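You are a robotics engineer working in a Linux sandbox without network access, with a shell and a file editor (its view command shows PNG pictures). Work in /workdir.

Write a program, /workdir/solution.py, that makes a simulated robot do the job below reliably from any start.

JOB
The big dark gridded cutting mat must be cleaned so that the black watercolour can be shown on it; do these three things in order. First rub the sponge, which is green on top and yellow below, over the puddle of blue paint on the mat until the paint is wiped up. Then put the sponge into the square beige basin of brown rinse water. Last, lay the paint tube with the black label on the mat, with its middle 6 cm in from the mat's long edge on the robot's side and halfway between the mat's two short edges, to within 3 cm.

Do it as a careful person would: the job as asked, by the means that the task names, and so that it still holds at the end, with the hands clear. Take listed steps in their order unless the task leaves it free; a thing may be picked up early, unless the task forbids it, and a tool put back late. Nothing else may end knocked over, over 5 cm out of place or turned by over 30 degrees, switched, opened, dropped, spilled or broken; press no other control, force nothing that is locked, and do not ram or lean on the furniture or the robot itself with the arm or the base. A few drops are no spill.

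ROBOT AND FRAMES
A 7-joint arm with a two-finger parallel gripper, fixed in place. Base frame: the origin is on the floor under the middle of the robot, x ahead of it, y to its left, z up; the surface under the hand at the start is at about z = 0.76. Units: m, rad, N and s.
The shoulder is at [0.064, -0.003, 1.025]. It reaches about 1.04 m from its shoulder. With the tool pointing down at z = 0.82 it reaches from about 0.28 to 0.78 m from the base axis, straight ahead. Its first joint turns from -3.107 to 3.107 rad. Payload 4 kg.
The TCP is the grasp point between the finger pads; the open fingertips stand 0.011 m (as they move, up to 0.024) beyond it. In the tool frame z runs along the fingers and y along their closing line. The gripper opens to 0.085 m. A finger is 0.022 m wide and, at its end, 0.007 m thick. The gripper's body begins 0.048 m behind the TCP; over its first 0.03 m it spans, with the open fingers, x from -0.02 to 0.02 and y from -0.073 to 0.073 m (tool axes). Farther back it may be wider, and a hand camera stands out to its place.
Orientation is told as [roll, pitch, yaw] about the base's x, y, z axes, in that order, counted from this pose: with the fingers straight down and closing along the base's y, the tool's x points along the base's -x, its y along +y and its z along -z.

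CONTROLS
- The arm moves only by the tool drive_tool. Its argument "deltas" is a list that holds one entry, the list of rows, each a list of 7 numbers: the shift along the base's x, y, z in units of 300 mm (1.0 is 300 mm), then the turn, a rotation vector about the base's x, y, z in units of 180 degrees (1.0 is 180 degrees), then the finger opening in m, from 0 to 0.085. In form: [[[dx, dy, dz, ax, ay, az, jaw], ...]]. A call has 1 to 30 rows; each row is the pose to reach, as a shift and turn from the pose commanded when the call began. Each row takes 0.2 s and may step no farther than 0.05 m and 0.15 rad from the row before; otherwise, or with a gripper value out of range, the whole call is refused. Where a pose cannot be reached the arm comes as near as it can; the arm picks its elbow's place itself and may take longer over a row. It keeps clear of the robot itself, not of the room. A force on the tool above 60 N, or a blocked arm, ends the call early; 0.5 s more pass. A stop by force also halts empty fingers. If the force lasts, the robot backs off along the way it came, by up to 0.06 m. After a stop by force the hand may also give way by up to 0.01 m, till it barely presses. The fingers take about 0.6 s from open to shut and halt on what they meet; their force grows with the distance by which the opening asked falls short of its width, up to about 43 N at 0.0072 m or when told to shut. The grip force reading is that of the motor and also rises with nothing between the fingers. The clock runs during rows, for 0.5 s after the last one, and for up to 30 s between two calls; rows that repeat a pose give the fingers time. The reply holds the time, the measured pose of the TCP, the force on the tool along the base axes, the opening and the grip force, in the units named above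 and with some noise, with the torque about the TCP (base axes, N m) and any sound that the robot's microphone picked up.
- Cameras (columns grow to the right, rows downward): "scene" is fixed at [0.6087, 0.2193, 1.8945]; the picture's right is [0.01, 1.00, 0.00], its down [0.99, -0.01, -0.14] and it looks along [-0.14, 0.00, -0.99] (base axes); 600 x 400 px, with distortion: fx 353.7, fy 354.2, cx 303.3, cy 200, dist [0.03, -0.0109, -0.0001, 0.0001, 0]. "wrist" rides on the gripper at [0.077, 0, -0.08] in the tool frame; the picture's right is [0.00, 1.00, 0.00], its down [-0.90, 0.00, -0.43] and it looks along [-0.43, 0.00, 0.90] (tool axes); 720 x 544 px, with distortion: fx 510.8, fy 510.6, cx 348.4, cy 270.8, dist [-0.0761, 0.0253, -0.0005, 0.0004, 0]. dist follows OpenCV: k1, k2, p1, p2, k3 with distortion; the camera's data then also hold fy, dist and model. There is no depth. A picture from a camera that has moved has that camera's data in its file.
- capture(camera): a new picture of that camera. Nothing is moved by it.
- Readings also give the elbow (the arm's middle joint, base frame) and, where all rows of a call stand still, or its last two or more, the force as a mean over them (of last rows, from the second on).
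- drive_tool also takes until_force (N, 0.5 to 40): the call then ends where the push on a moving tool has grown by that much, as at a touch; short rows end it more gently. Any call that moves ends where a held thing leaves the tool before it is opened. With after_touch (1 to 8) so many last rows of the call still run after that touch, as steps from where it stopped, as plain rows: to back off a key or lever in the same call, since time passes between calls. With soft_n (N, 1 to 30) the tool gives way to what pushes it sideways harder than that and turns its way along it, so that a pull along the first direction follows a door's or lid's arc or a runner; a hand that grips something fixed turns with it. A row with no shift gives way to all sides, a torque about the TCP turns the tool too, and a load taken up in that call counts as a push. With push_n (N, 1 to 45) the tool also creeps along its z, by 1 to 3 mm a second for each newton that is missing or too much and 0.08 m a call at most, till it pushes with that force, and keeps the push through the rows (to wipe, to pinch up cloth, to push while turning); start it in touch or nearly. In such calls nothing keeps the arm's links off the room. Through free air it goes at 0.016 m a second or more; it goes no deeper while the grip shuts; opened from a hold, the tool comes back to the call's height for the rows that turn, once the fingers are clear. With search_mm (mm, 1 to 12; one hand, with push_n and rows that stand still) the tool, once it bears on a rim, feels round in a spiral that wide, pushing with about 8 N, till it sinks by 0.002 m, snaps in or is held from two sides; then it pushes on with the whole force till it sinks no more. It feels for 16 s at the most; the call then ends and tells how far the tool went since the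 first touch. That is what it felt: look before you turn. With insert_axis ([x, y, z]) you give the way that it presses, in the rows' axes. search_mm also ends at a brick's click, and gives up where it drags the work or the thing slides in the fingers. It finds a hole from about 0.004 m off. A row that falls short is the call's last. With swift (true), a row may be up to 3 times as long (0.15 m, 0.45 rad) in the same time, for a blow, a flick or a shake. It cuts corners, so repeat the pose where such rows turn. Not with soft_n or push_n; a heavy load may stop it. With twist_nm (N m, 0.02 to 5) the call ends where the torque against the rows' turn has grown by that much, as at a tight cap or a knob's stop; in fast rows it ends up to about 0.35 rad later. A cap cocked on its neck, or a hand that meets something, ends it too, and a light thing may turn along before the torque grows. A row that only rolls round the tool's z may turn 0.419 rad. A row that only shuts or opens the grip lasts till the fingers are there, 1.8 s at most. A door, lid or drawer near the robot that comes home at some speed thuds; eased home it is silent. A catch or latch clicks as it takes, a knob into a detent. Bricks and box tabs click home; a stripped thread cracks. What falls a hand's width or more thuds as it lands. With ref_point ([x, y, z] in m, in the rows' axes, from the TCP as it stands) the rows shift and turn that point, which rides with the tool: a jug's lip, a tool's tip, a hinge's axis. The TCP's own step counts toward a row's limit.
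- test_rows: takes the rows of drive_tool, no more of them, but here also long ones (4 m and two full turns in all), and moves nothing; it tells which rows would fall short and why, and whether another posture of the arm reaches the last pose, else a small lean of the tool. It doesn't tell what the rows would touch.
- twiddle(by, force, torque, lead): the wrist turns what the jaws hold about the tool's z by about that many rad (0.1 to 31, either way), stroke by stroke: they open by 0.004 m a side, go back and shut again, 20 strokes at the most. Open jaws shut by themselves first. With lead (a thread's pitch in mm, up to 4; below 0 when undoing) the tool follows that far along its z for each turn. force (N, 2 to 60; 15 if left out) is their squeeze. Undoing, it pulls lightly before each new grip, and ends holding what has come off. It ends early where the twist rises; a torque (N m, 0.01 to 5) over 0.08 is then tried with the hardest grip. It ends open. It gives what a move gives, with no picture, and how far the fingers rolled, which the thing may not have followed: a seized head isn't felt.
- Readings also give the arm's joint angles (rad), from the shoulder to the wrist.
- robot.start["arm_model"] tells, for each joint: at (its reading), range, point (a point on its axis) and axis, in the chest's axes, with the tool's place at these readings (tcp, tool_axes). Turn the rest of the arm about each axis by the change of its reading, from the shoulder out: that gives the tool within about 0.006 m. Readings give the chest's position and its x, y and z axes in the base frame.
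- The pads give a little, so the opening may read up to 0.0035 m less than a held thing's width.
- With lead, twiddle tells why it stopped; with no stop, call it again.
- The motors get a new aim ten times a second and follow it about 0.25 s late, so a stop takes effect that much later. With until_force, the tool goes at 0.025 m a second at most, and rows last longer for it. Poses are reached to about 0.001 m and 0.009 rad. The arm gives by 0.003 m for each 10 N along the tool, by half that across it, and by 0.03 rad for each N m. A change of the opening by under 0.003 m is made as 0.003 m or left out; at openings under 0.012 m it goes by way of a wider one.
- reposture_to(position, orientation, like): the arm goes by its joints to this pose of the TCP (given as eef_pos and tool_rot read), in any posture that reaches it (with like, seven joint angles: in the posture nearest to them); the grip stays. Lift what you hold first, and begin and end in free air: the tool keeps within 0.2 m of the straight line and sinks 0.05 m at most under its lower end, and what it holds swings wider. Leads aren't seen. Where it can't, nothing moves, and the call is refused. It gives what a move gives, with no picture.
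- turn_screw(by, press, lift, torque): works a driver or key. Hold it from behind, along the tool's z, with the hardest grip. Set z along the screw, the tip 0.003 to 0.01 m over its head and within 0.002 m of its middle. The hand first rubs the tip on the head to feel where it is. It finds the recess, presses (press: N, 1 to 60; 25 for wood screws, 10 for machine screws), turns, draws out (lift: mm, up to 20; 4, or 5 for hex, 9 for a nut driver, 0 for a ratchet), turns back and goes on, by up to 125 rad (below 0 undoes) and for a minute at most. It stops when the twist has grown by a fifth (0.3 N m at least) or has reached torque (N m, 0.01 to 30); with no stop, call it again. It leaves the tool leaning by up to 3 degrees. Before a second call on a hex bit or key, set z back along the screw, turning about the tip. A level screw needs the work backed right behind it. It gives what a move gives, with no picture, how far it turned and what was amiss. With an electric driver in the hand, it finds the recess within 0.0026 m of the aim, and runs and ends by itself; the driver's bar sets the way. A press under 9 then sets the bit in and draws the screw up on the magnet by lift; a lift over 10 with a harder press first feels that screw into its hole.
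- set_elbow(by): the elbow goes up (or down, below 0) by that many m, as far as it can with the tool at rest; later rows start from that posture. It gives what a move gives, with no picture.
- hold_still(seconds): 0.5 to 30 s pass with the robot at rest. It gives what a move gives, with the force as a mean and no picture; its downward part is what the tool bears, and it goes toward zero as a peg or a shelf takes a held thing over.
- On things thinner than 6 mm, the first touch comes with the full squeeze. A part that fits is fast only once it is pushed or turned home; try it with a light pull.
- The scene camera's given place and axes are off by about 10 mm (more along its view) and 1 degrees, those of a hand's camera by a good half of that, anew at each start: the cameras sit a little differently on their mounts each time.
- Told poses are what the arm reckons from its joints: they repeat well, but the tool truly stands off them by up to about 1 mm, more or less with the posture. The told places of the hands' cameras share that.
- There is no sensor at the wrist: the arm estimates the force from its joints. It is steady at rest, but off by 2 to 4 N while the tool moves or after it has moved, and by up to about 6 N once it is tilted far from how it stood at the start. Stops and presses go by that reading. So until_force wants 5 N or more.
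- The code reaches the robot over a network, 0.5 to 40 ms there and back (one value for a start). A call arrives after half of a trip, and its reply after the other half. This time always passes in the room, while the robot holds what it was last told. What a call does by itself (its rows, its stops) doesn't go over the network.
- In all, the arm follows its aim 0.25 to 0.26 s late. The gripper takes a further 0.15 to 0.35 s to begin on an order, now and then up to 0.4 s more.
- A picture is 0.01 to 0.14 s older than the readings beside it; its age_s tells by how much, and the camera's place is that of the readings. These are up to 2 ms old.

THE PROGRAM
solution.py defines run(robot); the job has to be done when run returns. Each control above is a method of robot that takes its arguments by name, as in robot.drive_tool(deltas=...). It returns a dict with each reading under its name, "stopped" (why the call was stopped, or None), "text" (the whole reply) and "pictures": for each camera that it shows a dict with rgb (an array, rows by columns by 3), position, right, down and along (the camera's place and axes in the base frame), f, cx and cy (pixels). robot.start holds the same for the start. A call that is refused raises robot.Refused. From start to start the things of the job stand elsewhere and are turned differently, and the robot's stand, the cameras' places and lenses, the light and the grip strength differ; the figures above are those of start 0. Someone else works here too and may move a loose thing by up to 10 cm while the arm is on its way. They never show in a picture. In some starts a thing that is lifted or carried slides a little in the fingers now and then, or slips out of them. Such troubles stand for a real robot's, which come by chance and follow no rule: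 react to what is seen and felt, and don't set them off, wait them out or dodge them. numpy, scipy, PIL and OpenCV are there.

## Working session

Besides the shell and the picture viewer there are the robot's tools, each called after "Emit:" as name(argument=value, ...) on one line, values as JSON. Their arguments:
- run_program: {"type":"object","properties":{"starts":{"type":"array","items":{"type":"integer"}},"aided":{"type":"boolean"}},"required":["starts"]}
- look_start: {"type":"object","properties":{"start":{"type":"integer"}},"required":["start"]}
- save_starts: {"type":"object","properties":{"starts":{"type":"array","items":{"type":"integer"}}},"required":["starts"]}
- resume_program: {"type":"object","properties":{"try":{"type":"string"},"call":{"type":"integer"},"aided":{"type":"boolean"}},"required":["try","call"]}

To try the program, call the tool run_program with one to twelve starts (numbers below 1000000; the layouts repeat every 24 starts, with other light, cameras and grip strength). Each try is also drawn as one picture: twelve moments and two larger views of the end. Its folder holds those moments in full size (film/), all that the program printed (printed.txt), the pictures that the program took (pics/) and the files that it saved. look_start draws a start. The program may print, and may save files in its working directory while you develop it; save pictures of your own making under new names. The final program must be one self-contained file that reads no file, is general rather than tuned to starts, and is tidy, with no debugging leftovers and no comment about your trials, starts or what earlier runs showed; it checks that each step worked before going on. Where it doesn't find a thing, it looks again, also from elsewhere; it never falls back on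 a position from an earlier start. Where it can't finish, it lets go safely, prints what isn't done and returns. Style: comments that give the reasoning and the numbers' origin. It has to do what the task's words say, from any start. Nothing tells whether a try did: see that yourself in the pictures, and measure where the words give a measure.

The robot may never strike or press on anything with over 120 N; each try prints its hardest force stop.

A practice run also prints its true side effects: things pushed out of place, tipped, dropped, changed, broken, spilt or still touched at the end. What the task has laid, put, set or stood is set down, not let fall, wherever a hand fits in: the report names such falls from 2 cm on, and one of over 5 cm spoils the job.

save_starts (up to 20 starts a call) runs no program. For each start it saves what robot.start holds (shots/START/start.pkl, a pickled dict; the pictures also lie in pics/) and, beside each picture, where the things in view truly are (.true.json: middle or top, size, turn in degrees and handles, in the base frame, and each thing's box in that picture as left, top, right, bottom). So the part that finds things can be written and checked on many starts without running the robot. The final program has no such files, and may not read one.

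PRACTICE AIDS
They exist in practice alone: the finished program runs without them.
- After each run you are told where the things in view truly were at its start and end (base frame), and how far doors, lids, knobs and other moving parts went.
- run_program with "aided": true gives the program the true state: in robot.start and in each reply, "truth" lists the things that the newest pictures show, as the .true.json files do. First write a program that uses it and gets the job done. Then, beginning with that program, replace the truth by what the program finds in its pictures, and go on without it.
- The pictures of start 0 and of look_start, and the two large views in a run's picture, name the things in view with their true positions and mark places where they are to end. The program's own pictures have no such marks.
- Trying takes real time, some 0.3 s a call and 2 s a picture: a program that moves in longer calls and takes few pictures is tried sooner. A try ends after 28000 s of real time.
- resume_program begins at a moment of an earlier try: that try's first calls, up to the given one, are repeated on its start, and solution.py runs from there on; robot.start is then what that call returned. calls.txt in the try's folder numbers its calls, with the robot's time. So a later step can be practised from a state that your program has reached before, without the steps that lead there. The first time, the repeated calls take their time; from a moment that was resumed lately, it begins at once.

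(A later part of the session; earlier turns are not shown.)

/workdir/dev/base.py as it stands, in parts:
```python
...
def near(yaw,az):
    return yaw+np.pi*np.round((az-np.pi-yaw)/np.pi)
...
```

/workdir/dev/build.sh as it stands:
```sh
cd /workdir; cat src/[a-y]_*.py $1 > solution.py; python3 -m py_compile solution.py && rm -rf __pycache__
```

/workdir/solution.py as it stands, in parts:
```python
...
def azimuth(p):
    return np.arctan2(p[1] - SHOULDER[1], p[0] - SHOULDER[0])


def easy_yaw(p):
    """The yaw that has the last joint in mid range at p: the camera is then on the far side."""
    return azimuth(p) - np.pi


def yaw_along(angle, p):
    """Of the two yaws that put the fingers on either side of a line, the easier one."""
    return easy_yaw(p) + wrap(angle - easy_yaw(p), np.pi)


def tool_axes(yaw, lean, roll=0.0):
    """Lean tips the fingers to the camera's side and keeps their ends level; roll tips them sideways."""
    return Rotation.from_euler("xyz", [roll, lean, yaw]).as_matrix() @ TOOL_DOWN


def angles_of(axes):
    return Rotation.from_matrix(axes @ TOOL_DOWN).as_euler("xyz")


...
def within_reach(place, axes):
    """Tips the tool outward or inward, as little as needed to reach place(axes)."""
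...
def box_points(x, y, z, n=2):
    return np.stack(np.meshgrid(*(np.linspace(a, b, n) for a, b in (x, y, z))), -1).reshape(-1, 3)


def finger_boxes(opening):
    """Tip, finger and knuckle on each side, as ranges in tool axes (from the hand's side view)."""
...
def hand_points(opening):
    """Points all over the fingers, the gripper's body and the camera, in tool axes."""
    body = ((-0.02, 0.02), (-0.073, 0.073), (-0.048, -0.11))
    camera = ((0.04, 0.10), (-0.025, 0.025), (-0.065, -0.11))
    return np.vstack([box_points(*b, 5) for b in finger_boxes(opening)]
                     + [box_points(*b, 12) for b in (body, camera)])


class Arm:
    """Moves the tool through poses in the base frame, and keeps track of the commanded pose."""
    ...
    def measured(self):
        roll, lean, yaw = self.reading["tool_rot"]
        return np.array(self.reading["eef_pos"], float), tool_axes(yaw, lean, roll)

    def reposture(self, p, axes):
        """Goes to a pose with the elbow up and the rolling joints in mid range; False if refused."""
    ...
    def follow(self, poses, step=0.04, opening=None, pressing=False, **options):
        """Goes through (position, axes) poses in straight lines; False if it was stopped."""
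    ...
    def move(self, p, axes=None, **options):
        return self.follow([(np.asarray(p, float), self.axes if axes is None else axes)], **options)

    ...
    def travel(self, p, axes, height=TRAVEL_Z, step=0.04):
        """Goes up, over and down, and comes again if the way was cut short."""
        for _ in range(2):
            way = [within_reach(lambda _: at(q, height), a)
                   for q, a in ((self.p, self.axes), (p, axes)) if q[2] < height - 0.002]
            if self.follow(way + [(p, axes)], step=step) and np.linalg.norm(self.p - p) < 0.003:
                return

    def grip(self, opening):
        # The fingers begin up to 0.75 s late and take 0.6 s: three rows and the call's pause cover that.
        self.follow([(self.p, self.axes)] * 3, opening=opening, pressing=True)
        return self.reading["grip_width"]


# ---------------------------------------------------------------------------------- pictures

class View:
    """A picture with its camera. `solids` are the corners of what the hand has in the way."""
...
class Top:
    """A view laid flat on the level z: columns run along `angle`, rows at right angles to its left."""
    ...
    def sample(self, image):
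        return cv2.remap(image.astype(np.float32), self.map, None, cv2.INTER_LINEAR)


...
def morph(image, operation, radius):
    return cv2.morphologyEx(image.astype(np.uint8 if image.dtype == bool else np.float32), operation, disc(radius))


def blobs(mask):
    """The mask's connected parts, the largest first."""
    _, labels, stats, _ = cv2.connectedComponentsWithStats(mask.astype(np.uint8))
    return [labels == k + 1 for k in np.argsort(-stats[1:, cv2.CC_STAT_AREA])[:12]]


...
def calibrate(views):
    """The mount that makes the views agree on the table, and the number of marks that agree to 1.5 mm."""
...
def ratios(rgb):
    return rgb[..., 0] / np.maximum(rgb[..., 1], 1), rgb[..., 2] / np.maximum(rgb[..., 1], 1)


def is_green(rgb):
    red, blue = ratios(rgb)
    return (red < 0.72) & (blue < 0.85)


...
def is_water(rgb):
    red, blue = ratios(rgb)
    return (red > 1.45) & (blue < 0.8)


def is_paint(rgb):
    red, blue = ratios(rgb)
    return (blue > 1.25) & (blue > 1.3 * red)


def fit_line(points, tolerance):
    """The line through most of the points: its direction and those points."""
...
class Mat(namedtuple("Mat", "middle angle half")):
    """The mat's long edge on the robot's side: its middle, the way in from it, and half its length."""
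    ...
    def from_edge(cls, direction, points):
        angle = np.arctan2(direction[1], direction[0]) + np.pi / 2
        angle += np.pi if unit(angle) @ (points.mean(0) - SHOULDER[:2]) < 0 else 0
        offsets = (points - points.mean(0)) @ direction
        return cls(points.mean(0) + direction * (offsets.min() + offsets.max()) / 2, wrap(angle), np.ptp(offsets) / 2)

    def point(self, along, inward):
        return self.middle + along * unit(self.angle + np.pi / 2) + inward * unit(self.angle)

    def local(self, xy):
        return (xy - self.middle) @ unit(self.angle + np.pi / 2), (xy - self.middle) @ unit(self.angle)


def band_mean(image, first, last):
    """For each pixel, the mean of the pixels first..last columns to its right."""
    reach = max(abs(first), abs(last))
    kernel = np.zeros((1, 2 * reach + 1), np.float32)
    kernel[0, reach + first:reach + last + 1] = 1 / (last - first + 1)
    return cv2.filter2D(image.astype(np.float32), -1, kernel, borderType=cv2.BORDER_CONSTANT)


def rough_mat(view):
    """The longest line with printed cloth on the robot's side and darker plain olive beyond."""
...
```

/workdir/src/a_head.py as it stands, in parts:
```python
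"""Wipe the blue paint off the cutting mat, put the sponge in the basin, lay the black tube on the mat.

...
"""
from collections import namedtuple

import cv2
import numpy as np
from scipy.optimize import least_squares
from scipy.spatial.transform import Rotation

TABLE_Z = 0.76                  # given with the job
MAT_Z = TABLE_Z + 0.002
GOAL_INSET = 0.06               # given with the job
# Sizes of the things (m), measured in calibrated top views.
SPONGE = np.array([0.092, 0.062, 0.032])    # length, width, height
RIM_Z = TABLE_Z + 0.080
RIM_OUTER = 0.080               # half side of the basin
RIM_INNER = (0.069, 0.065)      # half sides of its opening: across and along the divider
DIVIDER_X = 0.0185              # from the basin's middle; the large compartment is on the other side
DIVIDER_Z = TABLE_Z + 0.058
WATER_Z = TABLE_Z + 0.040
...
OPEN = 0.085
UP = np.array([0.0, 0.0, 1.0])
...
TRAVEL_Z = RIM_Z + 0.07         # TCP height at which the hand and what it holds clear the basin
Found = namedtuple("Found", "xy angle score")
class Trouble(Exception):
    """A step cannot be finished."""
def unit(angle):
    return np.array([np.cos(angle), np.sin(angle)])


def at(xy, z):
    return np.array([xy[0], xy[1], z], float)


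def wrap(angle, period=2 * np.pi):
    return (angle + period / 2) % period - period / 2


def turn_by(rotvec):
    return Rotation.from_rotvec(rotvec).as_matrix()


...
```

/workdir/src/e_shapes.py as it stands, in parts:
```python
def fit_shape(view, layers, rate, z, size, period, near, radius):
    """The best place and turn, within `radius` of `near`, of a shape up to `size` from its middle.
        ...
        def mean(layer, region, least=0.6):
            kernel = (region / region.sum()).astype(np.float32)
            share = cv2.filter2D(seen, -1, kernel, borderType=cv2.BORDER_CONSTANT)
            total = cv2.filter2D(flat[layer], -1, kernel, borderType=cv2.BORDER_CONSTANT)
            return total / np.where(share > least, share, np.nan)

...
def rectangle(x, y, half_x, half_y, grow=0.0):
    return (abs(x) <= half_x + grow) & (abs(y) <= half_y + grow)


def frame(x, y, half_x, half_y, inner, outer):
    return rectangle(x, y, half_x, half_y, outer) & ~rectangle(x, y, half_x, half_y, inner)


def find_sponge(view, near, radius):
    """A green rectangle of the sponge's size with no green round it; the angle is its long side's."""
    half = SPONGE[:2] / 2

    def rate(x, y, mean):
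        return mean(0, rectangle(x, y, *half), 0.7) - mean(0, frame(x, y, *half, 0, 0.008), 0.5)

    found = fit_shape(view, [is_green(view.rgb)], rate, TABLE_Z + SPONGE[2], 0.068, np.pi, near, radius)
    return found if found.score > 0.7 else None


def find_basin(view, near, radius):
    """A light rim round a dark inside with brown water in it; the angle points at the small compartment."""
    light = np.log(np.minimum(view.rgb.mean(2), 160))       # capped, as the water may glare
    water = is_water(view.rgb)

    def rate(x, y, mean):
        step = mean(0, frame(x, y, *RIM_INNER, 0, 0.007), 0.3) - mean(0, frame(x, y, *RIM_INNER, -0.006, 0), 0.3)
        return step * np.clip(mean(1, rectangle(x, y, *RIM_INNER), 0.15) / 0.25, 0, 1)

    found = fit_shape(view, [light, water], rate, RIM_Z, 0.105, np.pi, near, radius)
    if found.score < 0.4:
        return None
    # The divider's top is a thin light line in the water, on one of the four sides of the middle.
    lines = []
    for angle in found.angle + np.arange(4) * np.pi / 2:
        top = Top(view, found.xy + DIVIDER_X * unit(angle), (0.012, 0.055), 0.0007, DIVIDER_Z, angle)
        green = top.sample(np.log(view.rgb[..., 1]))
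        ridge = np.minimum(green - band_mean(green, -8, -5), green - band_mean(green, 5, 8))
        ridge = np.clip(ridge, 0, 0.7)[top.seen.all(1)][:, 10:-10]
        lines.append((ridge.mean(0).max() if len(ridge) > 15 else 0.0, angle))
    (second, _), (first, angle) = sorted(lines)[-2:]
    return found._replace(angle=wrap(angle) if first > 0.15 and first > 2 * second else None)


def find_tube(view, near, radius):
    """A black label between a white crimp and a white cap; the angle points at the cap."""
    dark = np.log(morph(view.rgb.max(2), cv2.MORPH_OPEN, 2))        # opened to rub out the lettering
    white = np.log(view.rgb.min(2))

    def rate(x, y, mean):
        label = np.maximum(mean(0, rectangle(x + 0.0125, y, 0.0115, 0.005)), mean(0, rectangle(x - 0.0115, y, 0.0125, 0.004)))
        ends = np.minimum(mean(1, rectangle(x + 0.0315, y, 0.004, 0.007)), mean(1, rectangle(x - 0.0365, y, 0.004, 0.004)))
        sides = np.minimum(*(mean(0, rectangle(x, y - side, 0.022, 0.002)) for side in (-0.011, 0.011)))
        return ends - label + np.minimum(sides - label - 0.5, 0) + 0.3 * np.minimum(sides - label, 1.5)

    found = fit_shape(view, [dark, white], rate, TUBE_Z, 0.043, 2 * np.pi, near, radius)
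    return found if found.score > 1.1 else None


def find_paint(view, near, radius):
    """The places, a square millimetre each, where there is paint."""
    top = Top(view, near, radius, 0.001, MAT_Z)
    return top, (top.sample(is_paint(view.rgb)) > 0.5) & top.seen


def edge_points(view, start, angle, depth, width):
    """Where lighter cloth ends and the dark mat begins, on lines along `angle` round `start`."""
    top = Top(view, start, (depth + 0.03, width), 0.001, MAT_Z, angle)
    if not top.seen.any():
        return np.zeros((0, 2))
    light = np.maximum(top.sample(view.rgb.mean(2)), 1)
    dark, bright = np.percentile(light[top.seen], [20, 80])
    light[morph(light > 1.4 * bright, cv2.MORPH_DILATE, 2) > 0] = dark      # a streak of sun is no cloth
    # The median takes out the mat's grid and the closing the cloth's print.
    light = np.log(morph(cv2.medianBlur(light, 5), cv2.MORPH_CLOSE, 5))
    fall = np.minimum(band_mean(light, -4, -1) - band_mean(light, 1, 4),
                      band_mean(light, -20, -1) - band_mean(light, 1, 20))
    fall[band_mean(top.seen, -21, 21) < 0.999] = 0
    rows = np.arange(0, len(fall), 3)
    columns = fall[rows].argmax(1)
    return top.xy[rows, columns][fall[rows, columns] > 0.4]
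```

View /workdir/dev/m1.png

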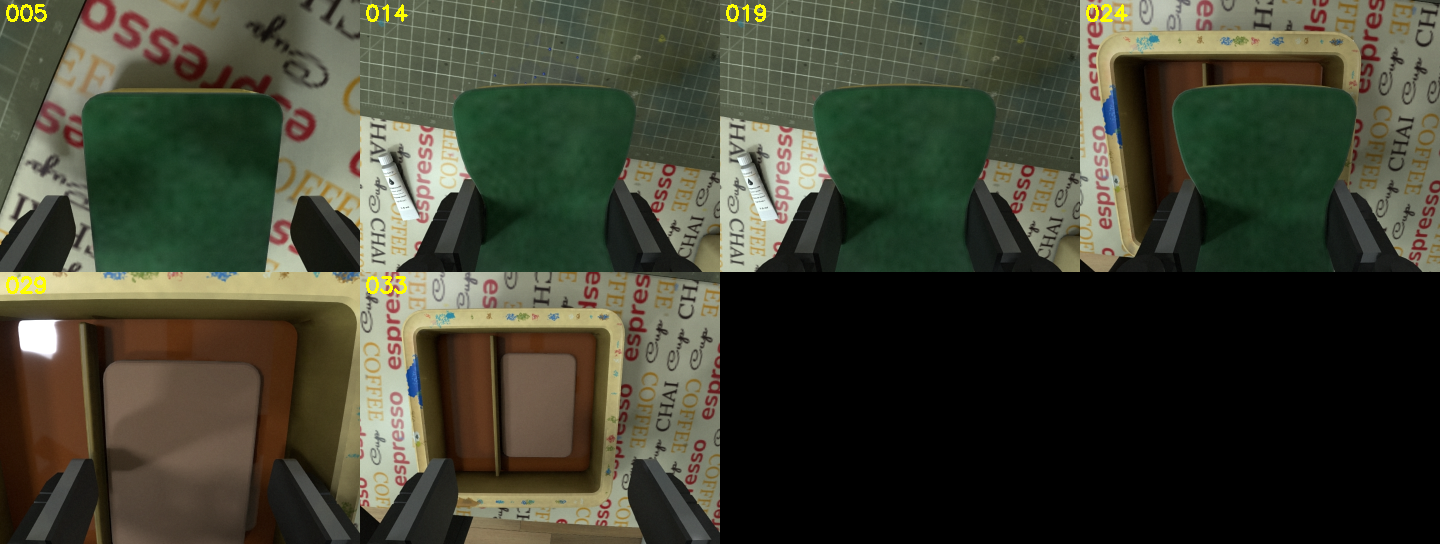

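```bash
cd /workdir; python3 - <<'E'
p='/workdir/src/e_shapes.py'; s=open(p).read()
a=s.index('def find_basin'); b=s.index('def find_tube')
s=s[:a]+'''def find_basin(view, near, radius):
    """A light rim round a dark inside with brown water in it; the angle is that of one of its sides."""
    light = np.log(np.minimum(view.rgb.mean(2), 160))       # capped, as the water may glare
    water = is_water(view.rgb)

    def rate(x, y, mean):
        step = mean(0, frame(x, y, *RIM_INNER, 0, 0.007), 0.3) - mean(0, frame(x, y, *RIM_INNER, -0.006, 0), 0.3)
        return step * np.clip(mean(1, rectangle(x, y, *RIM_INNER), 0.15) / 0.25, 0, 1)

    found = fit_shape(view, [light, water], rate, RIM_Z, 0.105, np.pi, near, radius)
    return found if found.score > 0.5 else None


def find_divider(view, basin):
    """The direction from the basin's middle to its divider, whose top is a thin light line in the water."""
    lines = []
    for angle in basin.angle + np.arange(4) * np.pi / 2:
        top = Top(view, basin.xy + DIVIDER_X * unit(angle), (0.012, 0.055), 0.0007, DIVIDER_Z, angle)
        green = top.sample(np.log(view.rgb[..., 1]))
        ridge = np.minimum(green - band_mean(green, -8, -5), green - band_mean(green, 5, 8))
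        ridge = np.clip(ridge, 0, 0.7)[top.seen.all(1)][:, 10:-10]
        lines.append((ridge.mean(0).max() if len(ridge) > 15 else 0.0, angle))
    (second, _), (first, angle) = sorted(lines)[-2:]
    return wrap(angle) if first > 0.15 and first > 2 * second else None


def sponge_in_basin(view, basin):
    """Whether most of a sponge's top shows inside the rim; the rinse water dyes it a greyish pink."""
    top = Top(view, basin.xy, RIM_INNER, 0.001, WATER_Z + 0.01, basin.angle)
    red, blue = ratios(view.rgb)
    soaked = (red > 1.1) & (red < 1.55) & (blue > 0.62)
    return morph((top.sample(soaked) > 0.5) & top.seen, cv2.MORPH_OPEN, 6).sum() * 1e-6 > 0.4 * SPONGE[0] * SPONGE[1]


'''+s[b:]
s=s.replace('found.score > 0.7 else','found.score > 0.78 else').replace('found.score > 1.1 else','found.score > 1.3 else')
a=s.index('def find_paint'); b=s.index('def edge_points')
s=s[:a]+'''def find_paint(view, mat, near, radius):
    """A grid of square millimetres, and those of them that show paint on the mat."""
    top = Top(view, near, radius, 0.001, MAT_Z)
    along, inward = mat.local(top.xy)
    on_mat = (abs(along) < mat.half) & (inward > 0) & (inward < MAT_WIDTH)
    return top, (top.sample(is_paint(view.rgb)) > 0.5) & top.seen & on_mat


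def find_puddle(view, mat):
    """The points of the largest patch of paint, if it is a puddle and all of it is in view."""
    top, paint = find_paint(view, mat, view.centre(), 0.3)
    for patch in blobs(morph(paint, cv2.MORPH_CLOSE, 4))[:1]:
        if patch.sum() > 500 and top.seen[morph(patch, cv2.MORPH_DILATE, 5) > 0].all():
            return top.xy[patch]
    return None


'''+s[b:]
open(p,'w').write(s)

p='/workdir/src/a_head.py'; s=open(p).read()
s=s.replace('''SPONGE = np.array''','''MAT_LENGTH, MAT_WIDTH = 1.04, 0.46
SPONGE = np.array''')
open(p,'w').write(s)
E
cat > src/f_job.py <<'E'
# ---------------------------------------------------------------------------------- the job

# A grip: the TCP's height, the lean that keeps the mat in reach, and the openings before and in it.
Grip = namedtuple("Grip", "name find z lean wide shut")
# The pads take the sponge's upper half and squeeze it by a quarter, about 4 N. Squeezed harder, it
# folds round the fingertips and clings to them.
SPONGE_GRIP = Grip("sponge", find_sponge, TABLE_Z + 0.035, np.radians(12), 0.08, 0.047)
# The fingertips end 2 mm over the table. The tube is 15 mm wide in its middle.
TUBE_GRIP = Grip("black tube", find_tube, TABLE_Z + 0.027, np.radians(8), 0.04, 0.010)
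HOVER = 0.06
STRAIGHT_DOWN = np.radians(25)      # the lean at which the hand camera looks straight down


def basin_gap(points, basin):
    """How far the nearest of some points is from the basin's walls."""
    x, y = (abs((points[:, :2] - basin.xy) @ unit(basin.angle + turn)) for turn in (0, np.pi / 2))
    aside = np.maximum(np.maximum(x, y) - RIM_OUTER, np.minimum(RIM_INNER[0] - x, RIM_INNER[1] - y))
    return np.maximum(aside, points[:, 2] - RIM_Z).min()


class Job:
    def __init__(self, robot):
        self.robot = robot
        self.arm = Arm(robot)
        camera = View(robot.start["pictures"]["wrist"])
        self.camera_at = (camera.place - self.arm.p) @ self.arm.axes
        self.camera_along = camera.axes[:, 2] @ self.arm.axes
        self.mount = np.zeros(6)
        self.mat = self.puddle = self.basin = None
        self.last_seen = {}         # by the thing's name
        self.held = None            # the Grip in use
        self.taken_at = None        # the tool's pose when it closed
        self.load = None            # corners of the held sponge, in tool axes

    # ------------------------------------------------------------------------------ looking

    def look(self):
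        p, axes = self.arm.measured()
        solids = [box_points(*box) for box in finger_boxes(self.arm.reading["grip_width"])]
        solids += [] if self.load is None else [self.load]
        picture = self.robot.capture(camera="wrist")["pictures"]["wrist"]
        return View(picture, self.mount, [p + corners @ axes.T for corners in solids])

    def viewpoint(self, xy, distance, turn=0.0, lean=np.radians(20)):
        """The pose from which the hand camera sees the point in mid picture, or past a held sponge."""
        ray = self.camera_along if self.load is None else np.array([-0.08, 0.0, 1.0])
        return within_reach(lambda axes: at(xy, TABLE_Z) - axes @ (self.camera_at + ray * distance),
                            tool_axes(easy_yaw(xy) + turn, lean))

    def look_at(self, xy, distance, turn=0.0, lean=np.radians(20)):
        self.go(*self.viewpoint(xy, distance, turn, lean))
        return self.look()

    def views_round(self, guess):
        """Views of a place from several sides, then of all the table's part that is in reach."""
        if guess is not None:
            for distance, turn in ((0.36, 0.0), (0.42, 1.0), (0.42, -1.0)):
                yield self.look_at(guess, distance, turn)
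        for along, inward in ((0.1, -0.1), (-0.15, -0.1), (-0.4, -0.1), (-0.2, 0.1), (0.1, 0.1), (0.35, 0.05),
                              (0.35, -0.12)):
            yield self.look_at(self.mat.point(along, inward), 0.44)

    def seek(self, name, find):
        for view in self.views_round(self.last_seen[name].xy if name in self.last_seen else None):
            found = find(view, view.centre(), 0.2)
            if found:
                return found
        raise Trouble(f"the {name} is nowhere to be seen")

    def pinpoint(self, name, find, distance):
        """Measures a thing from straight above, where its height cannot shift it in the picture."""
        found = self.last_seen.get(name)
        for _ in range(5):
            aim = self.last_seen[name] = found or self.seek(name, find)
            view = self.look_at(aim.xy, distance, yaw_along(aim.angle, aim.xy) - easy_yaw(aim.xy), STRAIGHT_DOWN)
            found = find(view, aim.xy, 0.05)
            if found and np.linalg.norm(found.xy - aim.xy) < 0.02:
                self.last_seen[name] = found
                return found, view
        raise Trouble(f"the {name} cannot be measured")

    def survey(self):
        """Calibrates the hand camera, measures the mat, and finds the puddle and the basin."""
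        rough = self.spot_mat()
        self.arm.reposture(*self.viewpoint(rough.point(0, -0.06), 0.48))
        # Different heights and turns over the same print show up all six errors of the mount.
        views = [self.look_at(rough.point(along, inward), distance, turn, np.radians(lean))
                 for along, inward, distance, turn, lean in ((0.0, -0.06, 0.48, 0.0, 20), (-0.22, -0.08, 0.46, 0.0, 20),
                                                             (0.05, -0.09, 0.36, -1.2, 12), (0.05, -0.09, 0.26, 0.0, 25),
                                                             (0.15, -0.07, 0.40, 1.2, 12))]
        self.mount, agreeing = calibrate(views)
        if agreeing < 100:
            raise Trouble("the hand camera's pictures do not agree")
        self.measure_mat(rough, views)
        for name, find in (("sponge", find_sponge), ("basin", find_basin), ("black tube", find_tube)):
            found = next(filter(None, (find(view, view.centre(), 0.22) for view in views)), None)
            if found:
                self.last_seen[name] = found
        for view in chain(views, self.views_round(None)):
            self.puddle = find_puddle(view, self.mat)
            if self.puddle is not None:
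                break
        else:
            raise Trouble("no puddle is to be seen on the mat")
        self.measure_basin()

    def spot_mat(self):
        picture = self.robot.start["pictures"]["scene"]
        for swing in (0.9, -1.8, None):
            rough = rough_mat(View(picture))
            if rough:
                return rough
            if swing:       # the arm may be in the scene camera's way
                p = at(0.4 * unit(azimuth(self.arm.p) + swing), 1.1)
                self.arm.reposture(p, tool_axes(easy_yaw(p), 0.0))
                picture = self.robot.capture(camera="scene")["pictures"]["scene"]
        raise Trouble("the mat is nowhere to be seen")

    def measure_mat(self, rough, views):
        points = np.vstack([edge_points(view, rough.middle, rough.angle, 0.08, 0.4) for view in views])
        direction, points = fit_line(points, 0.003) if len(points) else (None, points)
        if len(points) < 60:
            raise Trouble("the mat's long edge cannot be made out")
        edge = Mat.from_edge(direction, points)
        centre = edge.local(rough.middle)[0]
        ends = {1: [], -1: []}
        for farther in (0.0, 0.1, -0.1):
            for side in ends:
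                # 0.1 m in from the corner, the short edge is free of the tape that holds the mat.
                spot = edge.point(centre + side * (MAT_LENGTH / 2 + farther), 0.1)
                along = edge.local(edge_points(self.look_at(spot, 0.42), spot, edge.angle - side * np.pi / 2, 0.12, 0.07))[0]
                if len(along) and (abs(along - np.median(along)) < 0.004).sum() > 12:
                    ends[side].append(np.median(along))
            for left, right in product(*ends.values()):
                if abs(left - right - MAT_LENGTH) < 0.02:
                    self.mat = Mat(edge.point((left + right) / 2, 0), edge.angle, (left - right) / 2)
                    return
        raise Trouble("the mat's short edges cannot be made out")

    def measure_basin(self):
        for distance in (0.36, 0.42, 0.32):     # glare on the water may hide the divider from one place
            basin, view = self.pinpoint("basin", find_basin, distance)
            angle = find_divider(view, basin)
            if angle is not None:
                self.basin = basin._replace(angle=angle)
                return
        raise Trouble("the basin's divider cannot be made out")

    # ------------------------------------------------------------------------------ moving and gripping

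    def gap(self, p, axes, opening):
        points = hand_points(opening)
        return basin_gap(p + (points if self.load is None else np.vstack([points, self.load])) @ axes.T, self.basin)

    def go(self, p, axes):
        """Travels no higher than needed: a hand's width up, or over the rim where the basin is near."""
        height = TABLE_Z + 0.065
        middle = at(self.basin.xy, 0) if self.basin else None
        way = np.linspace(at(self.arm.p, 0), at(p, 0), 20)
        # With its load and the camera, the hand reaches up to 0.1 m round the TCP.
        if middle is None or np.linalg.norm(way - middle, axis=1).min() < RIM_OUTER * np.sqrt(2) + 0.1:
            height = TRAVEL_Z
        self.arm.travel(p, axes, height)

    def grasp_pose(self, grip, found):
        """Fingers on either side of the thing; turned or rolled away from the basin if that is in the way."""
        yaw = yaw_along(found.angle, found.xy)
        poses = []
        for roll, turn in product(np.radians([0, 6, -6, 12, -12]), (0, np.pi)):
            if abs(wrap(yaw + turn - easy_yaw(found.xy))) < 2.4:
                # The point 0.015 m down the fingers, where the pads bear, goes over the thing's middle.
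                poses.append(within_reach(lambda axes: at(found.xy - 0.015 * axes[:2, 2], grip.z),
                                          tool_axes(yaw + turn, grip.lean, roll)))
        return max(poses, key=lambda pose: min(self.gap(*pose, grip.wide), 0.004))

    def pick(self, grip, holds):
        for _ in range(5):
            self.held = self.load = None
            if self.arm.opening < OPEN:
                self.arm.rise(TRAVEL_Z)
                self.arm.grip(OPEN)
            found, _ = self.pinpoint(grip.name, grip.find, 0.27)
            p, axes = self.grasp_pose(grip, found)
            self.go(p + HOVER * UP, axes)
            again = grip.find(self.look(), found.xy, 0.015)
            if not again or np.linalg.norm(again.xy - found.xy) > 0.008:
                continue
            self.arm.move(p + 0.02 * UP, step=0.01, opening=grip.wide)
            if not self.arm.move(p, step=0.005, until_force=10):
                continue
            self.arm.grip(grip.shut)
            self.held, self.taken_at = grip, (p, axes)
            if grip is SPONGE_GRIP:
                self.load = (at(found.xy, TABLE_Z) - p + box_points((-0.05, 0.05), (-0.032, 0.032), (0, SPONGE[2]), 4)
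                             @ turn_by(found.angle * UP).T) @ axes
            self.arm.move(p + 0.04 * UP, step=0.01)
            if holds():
                return
            self.put_back()
        raise Trouble(f"the {grip.name} cannot be picked up")

    def held_pose(self, xy, rise, yaw=None):
        """The pose that has the held thing level, with its middle at xy, `rise` higher than it lay."""
        roll, lean, _ = angles_of(self.taken_at[1])
        return within_reach(lambda axes: at(xy - 0.015 * axes[:2, 2], self.held.z + rise),
                            tool_axes(easy_yaw(xy) if yaw is None else yaw, lean, roll))

    def set_down(self, p, axes):
        self.go(p + 0.035 * UP, axes)
        self.arm.move(p, step=0.005, until_force=8)
        self.arm.grip(self.held.wide)
        self.held = self.load = None
        self.arm.rise(p[2] + HOVER, step=0.015)

    def put_back(self):
        self.set_down(*self.taken_at)

    # ------------------------------------------------------------------------------ the sponge

    def sponge_reach(self):
        """How far the held sponge's green top stands out ahead of the TCP; None with nothing in the grip."""
        view = self.look()
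        view.solids = ()
        p, axes = self.arm.measured()
        top = Top(view, p[:2], 0.08, 0.001, p[2] - 0.005, angles_of(axes)[2] + np.pi)
        green = top.sample(is_green(view.rgb)) > 0.5
        if green[(abs(top.x) < 0.015) & (abs(top.y) < 0.015)].mean() < 0.7:
            return None
        return top.x[green & (abs(top.y) < 0.01)].max()

    def holds_sponge(self):
        reach = self.sponge_reach()
        return reach is not None

    def fetch_sponge(self):
        if self.held is None:
            self.pick(SPONGE_GRIP, self.holds_sponge)

    def still_holds(self, holds):
        if holds():
            return True
        self.last_seen[self.held.name] = self.last_seen[self.held.name]._replace(xy=self.arm.p[:2])
        self.held = self.load = None
        return False

    def rub(self, paint, press):
        """Two zigzags over the paint, along the sponge's length, with the sponge squashed by `press`."""
        along, across = (unit(azimuth(paint.mean(0)) + turn) for turn in (0, np.pi / 2))
        spans = np.array([[(paint @ way).min(), (paint @ way).max()] for way in (along, across)])
        middle = spans[0].mean() * along + spans[1].mean() * across
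        stroke, side = np.maximum(np.ptp(spans, axis=1) / 2 - 0.01, (0.022, 0.012))
        yaw = easy_yaw(middle)
        self.go(*self.held_pose(middle, 0.03, yaw))
        if not self.still_holds(self.holds_sponge):
            return
        lanes = np.linspace(-side, side, 2 * int(side / 0.008) + 1)
        spots = [middle + lane * across + stroke * (-1) ** k * along for k, lane in enumerate(np.r_[lanes, lanes[::-1]])]
        self.arm.move(*self.held_pose(middle, -press, yaw), step=0.008, pressing=True)
        self.arm.follow([self.held_pose(spot, -press, yaw) for spot in spots + [middle]], step=0.015, pressing=True)
        self.arm.move(*self.held_pose(middle, 0.03, yaw), step=0.012)
        self.still_holds(self.holds_sponge)

    def paint_left(self):
        """The paint that is left; two low views, as the sponge hides much of each."""
        middle = self.puddle.mean(0)
        seen, left = [], []
        for shift in (-0.02, 0.02, -0.05, 0.05):
            view = self.look_at(middle + shift * unit(azimuth(middle)), 0.2, lean=SPONGE_GRIP.lean)
            top, paint = find_paint(view, self.mat, middle, 0.08)
            seen.append(top.seen)
            left.append(top.xy[paint])
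            if cKDTree(top.xy[np.any(seen, 0)]).query(self.puddle)[0].max() < 0.001:
                return np.vstack(left)
        raise Trouble("the wiped place cannot be seen")

    def wipe(self):
        paint, press = self.puddle, -0.001
        for _ in range(8):
            self.fetch_sponge()
            self.rub(paint, press)
            if self.held is None:
                continue
            before, paint = paint, self.paint_left()
            if len(paint) < 3:
                return
            if len(paint) > 0.6 * len(before):
                press = min(press + 0.002, 0.005)
        raise Trouble("paint is left on the mat")

    def release_pose(self):
        """The sponge level on the water of the large compartment, or as near as the knuckles allow."""
        # 0.018 m off the middle, the sponge and the outer finger are equally far from divider and wall.
        xy = self.basin.xy - 0.018 * unit(self.basin.angle)
        yaw = yaw_along(self.basin.angle + np.pi / 2, xy)
        for rise in np.arange(0.043, 0.075, 0.002):
            p, axes = self.held_pose(xy, rise, yaw)
            if basin_gap(p + hand_points(0.068) @ axes.T, self.basin) > 0.001:
                break
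        return p, axes

    def rinse(self):
        for _ in range(6):
            self.fetch_sponge()
            p, axes = self.release_pose()
            self.go(at(p, TRAVEL_Z + 0.01), axes)
            if self.still_holds(self.holds_sponge):
                seen = find_basin(self.look(), self.basin.xy, 0.03)
                if not seen or np.linalg.norm(seen.xy - self.basin.xy) > 0.006:
                    seen = seen or self.seek("basin", find_basin)
                    self.basin = seen._replace(angle=self.basin.angle + wrap(seen.angle - self.basin.angle, np.pi / 2))
                    continue
                self.arm.move(p, step=0.008, until_force=8)
                self.arm.grip(0.068)
                self.held = self.load = None
                self.arm.rise(TRAVEL_Z, step=0.012)
            if sponge_in_basin(self.look_at(self.basin.xy, 0.32, angles_of(axes)[2] - easy_yaw(p), STRAIGHT_DOWN), self.basin):
                return
        raise Trouble("the sponge is not in the basin")

    # ------------------------------------------------------------------------------ the tube

    def holds_tube(self):
        return self.arm.reading["grip_width"] > TUBE_GRIP.shut + 0.001

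    def lay_tube(self):
        goal = self.mat.point(0, GOAL_INSET)
        for _ in range(5):
            self.pick(TUBE_GRIP, self.holds_tube)
            p, axes = self.held_pose(goal, MAT_Z - TABLE_Z)
            self.go(p + 0.035 * UP, axes)
            self.look()
            if self.still_holds(self.holds_tube):
                self.set_down(p, axes)
                self.last_seen["black tube"] = Found(goal, azimuth(goal), 0.0)
            self.arm.rise(TRAVEL_Z)
            self.arm.grip(OPEN)
            tube, _ = self.pinpoint("black tube", find_tube, 0.27)
            if np.linalg.norm(tube.xy - goal) < 0.012:
                return
        raise Trouble("the tube does not lie at its place")

    def let_go(self):
        if self.held:
            self.put_back()
        self.arm.rise(TRAVEL_Z + 0.05)


def run(robot):
    job = Job(robot)
    steps = [(job.survey, None), (job.wipe, "wiping up the paint"), (job.rinse, "putting the sponge into the basin"),
             (job.lay_tube, "laying the black tube on the mat")]
    try:
        while steps:
            steps[0][0]()
            steps.pop(0)
        print("Done: paint wiped up, sponge in the basin, black tube on the mat.")
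    except (Trouble, robot.Refused) as trouble:
        print(f"Stopped, as {trouble}. Not done: " + ", ".join(what for _, what in steps if what) + ".")
    job.let_go()
E
python3 - <<'E'
p='/workdir/src/a_head.py'; s=open(p).read()
s=s.replace("from collections import namedtuple\n","from collections import namedtuple\nfrom itertools import chain, product\n").replace("from scipy.spatial.transform","from scipy.spatial import cKDTree\nfrom scipy.spatial.transform")
open(p,'w').write(s)
E
cat > dev/debug.py <<'E'


# ---- debugging wrappers (development only)
import time as _time, functools as _ft
_state = {'truth': {}, 'n': 0, 'depth': 0}
def _fmt(x):
    if isinstance(x, Found): return 'F(%.4f %.4f %.0f s%.2f)' % (*x.xy, np.degrees(x.angle), x.score)
    if isinstance(x, Mat): return 'Mat(%.4f %.4f %.2f h%.3f)' % (*x.middle, np.degrees(x.angle), x.half)
    if isinstance(x, Grip): return x.name
    if isinstance(x, View): return 'V'
    if isinstance(x, np.ndarray):
        if x.shape == (3, 3): return 'rly' + str(np.round(np.degrees(angles_of(x))).astype(int).tolist())
        return str(np.round(x, 4).tolist()) if x.size < 7 else 'arr%s' % (x.shape,)
    if isinstance(x, (tuple, list)): return '(' + ', '.join(_fmt(y) for y in x) + ')'
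    if isinstance(x, (float, np.floating)): return '%.4f' % x
    if callable(x): return ''
    return str(x)
def _wrap(f, name, skip):
    @_ft.wraps(f)
    def g(*a, **k):
        t = _time.process_time(); big = name in _BIG
        if big: print('  ' * _state['depth'] + '> %s %s' % (name, ' '.join(_fmt(x) for x in a[skip:]))); _state['depth'] += 1
        try: r = f(*a, **k)
        finally: _state['depth'] -= big
        if not big or r is not None: print('  ' * _state['depth'] + '%s %s -> %s  [%.1fs]' % (name, '' if big else ' '.join(_fmt(x) for x in a[skip:] if not isinstance(x, (View, Mat))), _fmt(r), _time.process_time() - t))
        return r
    return g
_BIG = ('survey', 'wipe', 'rinse', 'lay_tube', 'pick', 'seek', 'rub', 'set_down', 'let_go')
for _n in ('find_sponge', 'find_basin', 'find_tube', 'find_divider', 'sponge_in_basin', 'find_puddle', 'calibrate', 'rough_mat', 'held_sponge', 'held_tube'):
    if _n in globals(): globals()[_n] = _wrap(globals()[_n], _n, 0 if _n != 'calibrate' else 1)
SPONGE_GRIP = SPONGE_GRIP._replace(find=find_sponge); TUBE_GRIP = TUBE_GRIP._replace(find=find_tube)
for _n in _BIG + ('grasp_pose', 'sponge_reach', 'holds_tube', 'holds_sponge', 'paint_left', 'release_pose', 'slide'):
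    if hasattr(Job, _n): setattr(Job, _n, _wrap(getattr(Job, _n), _n, 1))
class _Spy:
    def __init__(s, r): s.r = r; s.start = r.start; s.Refused = r.Refused; s.note(r.start, 'start')
    def note(s, rep, name, extra=''):
        moved = ''
        for t in rep.get('truth', []):
            if t['name'] in ('sponge', 'brush basin', 'black paint tube', 'white paint tube'):
                c = np.array(t['centre']); o = _state['truth'].get(t['name'])
                if o is None or np.linalg.norm(c - o) > 0.0015:
                    _state['truth'][t['name']] = c
                    rel = ''
                    if 'eef_pos' in rep and np.linalg.norm(c - rep['eef_pos']) < 0.06:
                        rr, ll, yy = rep['tool_rot']; rel = ' rel%s' % np.round((c - rep['eef_pos']) @ tool_axes(yy, ll, rr) * 1000).astype(int).tolist()
                    moved += ' {%s %s %s%s}' % (t['name'][:6], t['centre'], (t.get('yaw'), t.get('tilt')) if 'yaw' in t else t.get('top_z'), rel)
        if name == 'capture': print('  ' * _state['depth'] + '#%d pic%s' % (_state['n'], moved))
        else: print('  ' * _state['depth'] + '#%d %s%s t%.0f %s F%s w%.4f/%.1f%s%s%s' % (_state['n'], name[:5], extra, rep['clock'], rep['eef_pos'], rep['ft_force'], rep['grip_width'], rep['finger_force'], ' STOP ' + str(rep['stopped']) if rep.get('stopped') else '', ''.join(' SOUND ' + l for l in rep.get('text', '').split('\n') if 'sound' in l.lower()), moved))
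    def __getattr__(s, name):
        def f(**k):
            _state['n'] += 1
            rep = getattr(s.r, name)(**k); s.note(rep, name, '(%d)' % len(k['deltas'][0]) if 'deltas' in k else ''); return rep
        return f
_run = run
def run(robot):
    _run(_Spy(robot))
E
sh dev/build.sh dev/debug.py; wc -l solution.py
```

```text
973 solution.py
```

Emit:
run_program(starts=[0], aided=true)

```text
start 0: the program ran to its end; ended at 116 s after 65 calls; force stops 0; side effects: none; picture: runs/013_start0/film.png
truly, at the start (base frame, m): sponge middle [0.403, 0.352, 0.776]; brush basin middle [0.493, 0.179, 0.8], turned 140.0 degrees; black paint tube middle [0.316, 0.429, 0.764], turned -45.0 degrees; cutting mat top [0.601, 0.53, 0.762], turned -45.0 degrees; tube cap middle [0.342, 0.455, 0.768], turned -45.0 degrees; white paint tube middle [0.249, 0.507, 0.764], turned -25.0 degrees; tube cap middle [0.264, 0.54, 0.768], turned -25.0 degrees
truly, at the end (base frame, m): sponge middle [0.508, 0.167, 0.79]; brush basin middle [0.493, 0.179, 0.8], turned 140.0 degrees; black paint tube middle [0.508, 0.435, 0.766], turned -46.0 degrees; cutting mat top [0.601, 0.53, 0.762], turned -45.0 degrees; tube cap middle [0.534, 0.46, 0.77], turned -46.0 degrees; white paint tube middle [0.249, 0.507, 0.764], turned -25.0 degrees; dotted tape patch middle [0.727, 0.679, 0.762], turned -45.0 degrees; dotted tape strip middle [0.803, 0.586, 0.762], turned -45.0 degrees; watercolour set lid middle [0.82, 0.219, 0.779], turned to -0.0 degrees (shut 0.0, open 184.0)
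truly, parts that move: watercolour set lid turns from 0 (shut) to 184 (open) degrees: -0 at the start, -0 to -0 on the way, -0 at the end
.506, 0.168, 0.814] 0.832 rel[-3, -1, 25]}
  #42 drive(3) t84 [0.5058, 0.1654, 0.8388] F[-0.1, -2.2, -0.7] w0.0680/0.0 {sponge [0.508, 0.167, 0.798] 0.814 rel[-6, 1, 40]}
  #43 drive(6) t86 [0.5055, 0.1664, 0.9099] F[2.4, -2.4, -1.6] w0.0680/0.1 {sponge [0.508, 0.167, 0.795] 0.811}
  #44 drive(2) t87 [0.4736, 0.1528, 0.9757] F[1.3, -2.5, -2.5] w0.0680/0.1 {sponge [0.508, 0.167, 0.793] 0.809}
  #45 pic
  sponge_in_basin F(0.4934 0.1798 139 s0.99) -> True  [0.0s]
> lay_tube 
  > pick black tube 
    #46 drive(3) t89 [0.4734, 0.1527, 0.9751] F[0.8, -2.8, -1.3] w0.0852/0.1 {sponge [0.508, 0.167, 0.79] 0.806}
    #47 drive(8) t91 [0.2959, 0.4027, 0.9262] F[1.7, -1.9, -2.1] w0.0852/0.2
    #48 pic
    find_tube [0.318, 0.428] 0.0500 -> F(0.3173 0.4290 46 s1.96)  [1.1s]
    grasp_pose black tube F(0.3173 0.4290 46 s1.96) -> ([0.3158, 0.4275, 0.787], rly[0, 8, -133])  [0.0s]
    #49 drive(3) t93 [0.316, 0.4276, 0.8466] F[2.6, -1.8, 0.5] w0.0852/0.1
    #50 pic
    find_tube [0.3173, 0.429] 0.0150 -> F(0.3159 0.4269 45 s1.96)  [0.9s]
    #51 drive(4) t96 [0.3163, 0.4273, 0.8069] F[2.1, -1.9, 0.0] w0.0408/0.1
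    #52 drive(5) t98 [0.3164, 0.4276, 0.7867] F[1.0, -2.6, 1.3] w0.0408/0.1
    #53 drive(3) t100 [0.3163, 0.4276, 0.7868] F[0.9, -2.4, 1.4] w0.0164/25.6
    #54 drive(5) t101 [0.3162, 0.4282, 0.8277] F[0.6, -1.7, -1.0] w0.0164/26.0 {black  [0.317, 0.429, 0.806] (-43.0, 85) rel[-2, 0, 22]}
    holds_tube  -> True  [0.0s]
  #55 drive(5) t104 [0.5058, 0.434, 0.8239] F[1.2, -0.9, -1.8] w0.0164/25.1 {black  [0.507, 0.435, 0.802] (-46.0, 85) rel[-2, 0, 22]}
  #56 pic
  holds_tube  -> True  [0.0s]
  > set_down [0.5063, 0.4339, 0.789] rly[0, 8, -136]
    #57 drive(1) t105 [0.5059, 0.4341, 0.8239] F[1.0, -1.0, -1.5] w0.0164/25.6
    #58 drive(8) t107 [0.5066, 0.4338, 0.7894] F[0.9, -1.4, -0.5] w0.0164/25.3 {black  [0.508, 0.435, 0.767] (-46.0, 85) rel[-1, 0, 22]}
    #59 drive(3) t109 [0.5066, 0.4338, 0.7894] F[0.9, -1.4, -0.8] w0.0400/0.0
    #60 drive(4) t110 [0.5063, 0.4337, 0.8491] F[3.1, -0.4, -1.6] w0.0400/0.0
  #61 drive(3) t111 [0.5063, 0.4338, 0.9109] F[1.5, -2.7, -2.2] w0.0400/0.1
  #62 drive(3) t113 [0.5068, 0.434, 0.9106] F[-0.3, -3.4, -0.8] w0.0852/0.0
  #63 drive(3) t114 [0.4834, 0.411, 0.9254] F[1.3, 0.6, -1.4] w0.0852/0.0
  #64 pic
  find_tube [0.5078, 0.4353] 0.0500 -> F(0.5095 0.4323 46 s1.73)  [1.0s]
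Done: paint wiped up, sponge in the basin, black tube on the mat.
> let_go 
  #65 drive(2) t116 [0.4834, 0.4111, 0.9608] F[2.1, -1.6, -2.2] w0.0852/0.1
```

```bash
cd /workdir; wc -l src/* dev/debug.py; head -75 runs/013_start0/printed.txt | cut -c1-230
```

```text
   68 src/a_head.py
  141 src/b_arm.py
  123 src/c_view.py
   90 src/d_find.py
  136 src/e_shapes.py
  359 src/f_job.py
   56 dev/debug.py
  973 total
#0 start t0 [0.2906, 0.3572, 1.0839] F[0.0, 0.0, 0.0] w0.0852/0.0 {sponge [0.403, 0.352, 0.776] 0.792} {brush  [0.493, 0.179, 0.8] (140.0, 0)} {black  [0.316, 0.429, 0.764] (-45.0, 84)} {white  [0.249, 0.507, 0.764] (-25.0, 84)}
> survey 
  rough_mat  -> Mat(0.4215 0.4326 43.60 h0.487)  [2.1s]
  #1 repos t9 [0.3779, 0.3909, 1.1371] F[0.7, -0.8, -2.4] w0.0852/0.1
  #2 drive(1) t10 [0.378, 0.3907, 1.1369] F[0.7, -1.0, -2.0] w0.0852/0.1
  #3 pic
  #4 drive(6) t12 [0.5135, 0.2165, 1.1179] F[2.3, -1.7, -0.7] w0.0852/0.1
  #5 pic
  #6 drive(7) t14 [0.3464, 0.4017, 1.0168] F[1.8, -2.9, -0.8] w0.0852/0.0
  #7 pic
  #8 drive(11) t16 [0.3041, 0.3777, 0.9156] F[0.5, -1.8, -0.4] w0.0852/0.0
  #9 pic
  #10 drive(12) t20 [0.244, 0.5174, 1.056] F[1.4, -2.6, 0.5] w0.0852/0.1
  #11 pic
  calibrate  -> ([-0.0044, 0.0, 0.0162, -0.0034, 0.0046, -0.0018], 688)  [2.9s]
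  #12 drive(9) t26 [0.1232, 0.8022, 1.0704] F[2.0, -3.5, 0.8] w0.0852/0.1
  #13 pic
  #14 drive(25) t32 [0.8176, 0.1302, 1.075] F[-0.1, 0.2, -1.8] w0.0852/0.1
  #15 pic
  find_sponge [0.3742, 0.3926] 0.2200 -> F(0.4037 0.3534 163 s0.91)  [0.7s]
  find_basin [0.3742, 0.3926] 0.2200 -> None  [1.2s]
  find_basin [0.5102, 0.2195] 0.2200 -> F(0.4934 0.1791 140 s1.04)  [1.2s]
  find_tube [0.3742, 0.3926] 0.2200 -> F(0.3180 0.4280 50 s1.97)  [5.9s]
  find_puddle  -> arr(2368, 2)  [0.1s]
  #16 drive(10) t45 [0.4686, 0.2011, 1.0158] F[0.5, -0.8, -2.5] w0.0852/0.1
  #17 pic
  find_basin [0.4934, 0.1791] 0.0500 -> F(0.4934 0.1798 140 s0.99)  [0.8s]
  find_divider F(0.4934 0.1798 140 s0.99) -> 2.4347  [0.0s]
> wipe 
  > pick sponge 
    #18 drive(6) t48 [0.3706, 0.3636, 0.9255] F[1.8, -2.1, -1.6] w0.0852/0.0
    #19 pic
    find_sponge [0.4037, 0.3534] 0.0500 -> F(0.4030 0.3534 163 s0.87)  [0.3s]
    grasp_pose sponge F(0.4030 0.3534 163 s0.87) -> ([0.4, 0.3543, 0.795], rly[0, 12, 163])  [0.0s]
    #20 drive(4) t49 [0.4008, 0.3545, 0.8558] F[1.7, -2.3, -1.0] w0.0852/0.0
    #21 pic
    find_sponge [0.403, 0.3534] 0.0150 -> F(0.4037 0.3527 163 s0.86)  [0.3s]
    #22 drive(4) t51 [0.4009, 0.3541, 0.8153] F[-0.5, -0.7, 0.3] w0.0800/0.1
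    #23 drive(5) t52 [0.4012, 0.3546, 0.7949] F[-0.6, -0.7, 0.5] w0.0800/0.1
    #24 drive(3) t54 [0.4013, 0.355, 0.7968] F[-0.1, -0.4, 3.3] w0.0484/5.8
    #25 drive(5) t56 [0.401, 0.3547, 0.835] F[-1.5, -1.8, -3.9] w0.0480/4.2 {sponge [0.404, 0.353, 0.81] 0.828 rel[-2, 1, 25]}
    #26 pic
    sponge_reach  -> 0.0520  [0.0s]
    holds_sponge  -> True  [0.0s]
  > rub arr(2368, 2) -0.0010
    #27 drive(14) t59 [0.4313, 0.5001, 0.8248] F[1.1, -0.3, 0.3] w0.0480/4.2 {sponge [0.433, 0.502, 0.8] 0.818 rel[-3, 0, 25]}
    #28 pic
    sponge_reach  -> 0.0520  [0.0s]
    holds_sponge  -> True  [0.0s]
    #29 drive(4) t60 [0.4318, 0.5005, 0.7992] F[0.6, -0.5, 5.1] w0.0484/5.4 {sponge [0.433, 0.503, 0.778] 0.794 rel[-2, 0, 21]}
    #30 drive(30) t67 [0.4193, 0.4847, 0.799] F[4.1, 2.7, 2.9] w0.0484/5.3 {sponge [0.421, 0.49, 0.778] 0.796 rel[0, -2, 22]}
    #31 drive(11) t70 [0.433, 0.4973, 0.7982] F[2.0, -7.0, 2.4] w0.0484/5.7 {sponge [0.436, 0.497, 0.778] 0.795 rel[-3, 3, 20]}
    #32 drive(3) t71 [0.4306, 0.4998, 0.8239] F[1.2, -1.7, -0.6] w0.0480/4.4 {sponge [0.432, 0.502, 0.799] 0.817 rel[-3, 0, 25]}
    #33 pic
    sponge_reach  -> 0.0520  [0.0s]
    holds_sponge  -> True  [0.0s]
  #34 drive(3) t73 [0.3698, 0.42, 0.8658] F[2.6, -1.9, -2.9] w0.0480/3.9 {sponge [0.371, 0.422, 0.841] 0.859 rel[-3, 0, 25]}
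  #35 pic
  #36 drive(1) t75 [0.3943, 0.4513, 0.8669] F[1.4, -1.8, -1.7] w0.0480/4.2 {sponge [0.396, 0.454, 0.842] 0.86 rel[-2, 0, 25]}
  #37 pic
  paint_left  -> []  [0.1s]
> rinse 
  release_pose  -> ([0.5051, 0.1657, 0.838], rly[0, 12, -131])  [0.0s]
  #38 drive(10) t77 [0.5054, 0.1653, 0.9204] F[1.7, 0.0, -2.3] w0.0480/4.6 {sponge [0.507, 0.168, 0.896] 0.913 rel[-2, 0, 25]}
  #39 pic
  sponge_reach  -> 0.0510  [0.0s]
  holds_sponge  -> True  [0.0s]
  #40 pic
  find_basin [0.4934, 0.1798] 0.0300 -> F(0.4934 0.1798 140 s1.17)  [1.1s]
  #41 drive(11) t82 [0.5047, 0.1657, 0.8388] F[0.2, -1.9, -0.2] w0.0480/4.0 {sponge [0.506, 0.168, 0.814] 0.832 rel[-3, -1, 25]}
  #42 drive(3) t84 [0.5058, 0.1654, 0.8388] F[-0.1, -2.2, -0.7] w0.0680/0.0 {sponge [0.508, 0.167, 0.798] 0.814 rel[-6, 1, 40]}
  #43 drive(6) t86 [0.5055, 0.1664, 0.9099] F[2.4, -2.4, -1.6] w0.0680/0.1 {sponge [0.508, 0.167, 0.795] 0.811}
  #44 drive(2) t87 [0.4736, 0.1528, 0.9757] F[1.3, -2.5, -2.5] w0.0680/0.1 {sponge [0.508, 0.167, 0.793] 0.809}
  #45 pic
  sponge_in_basin F(0.4934 0.1798 139 s0.99) -> True  [0.0s]
```

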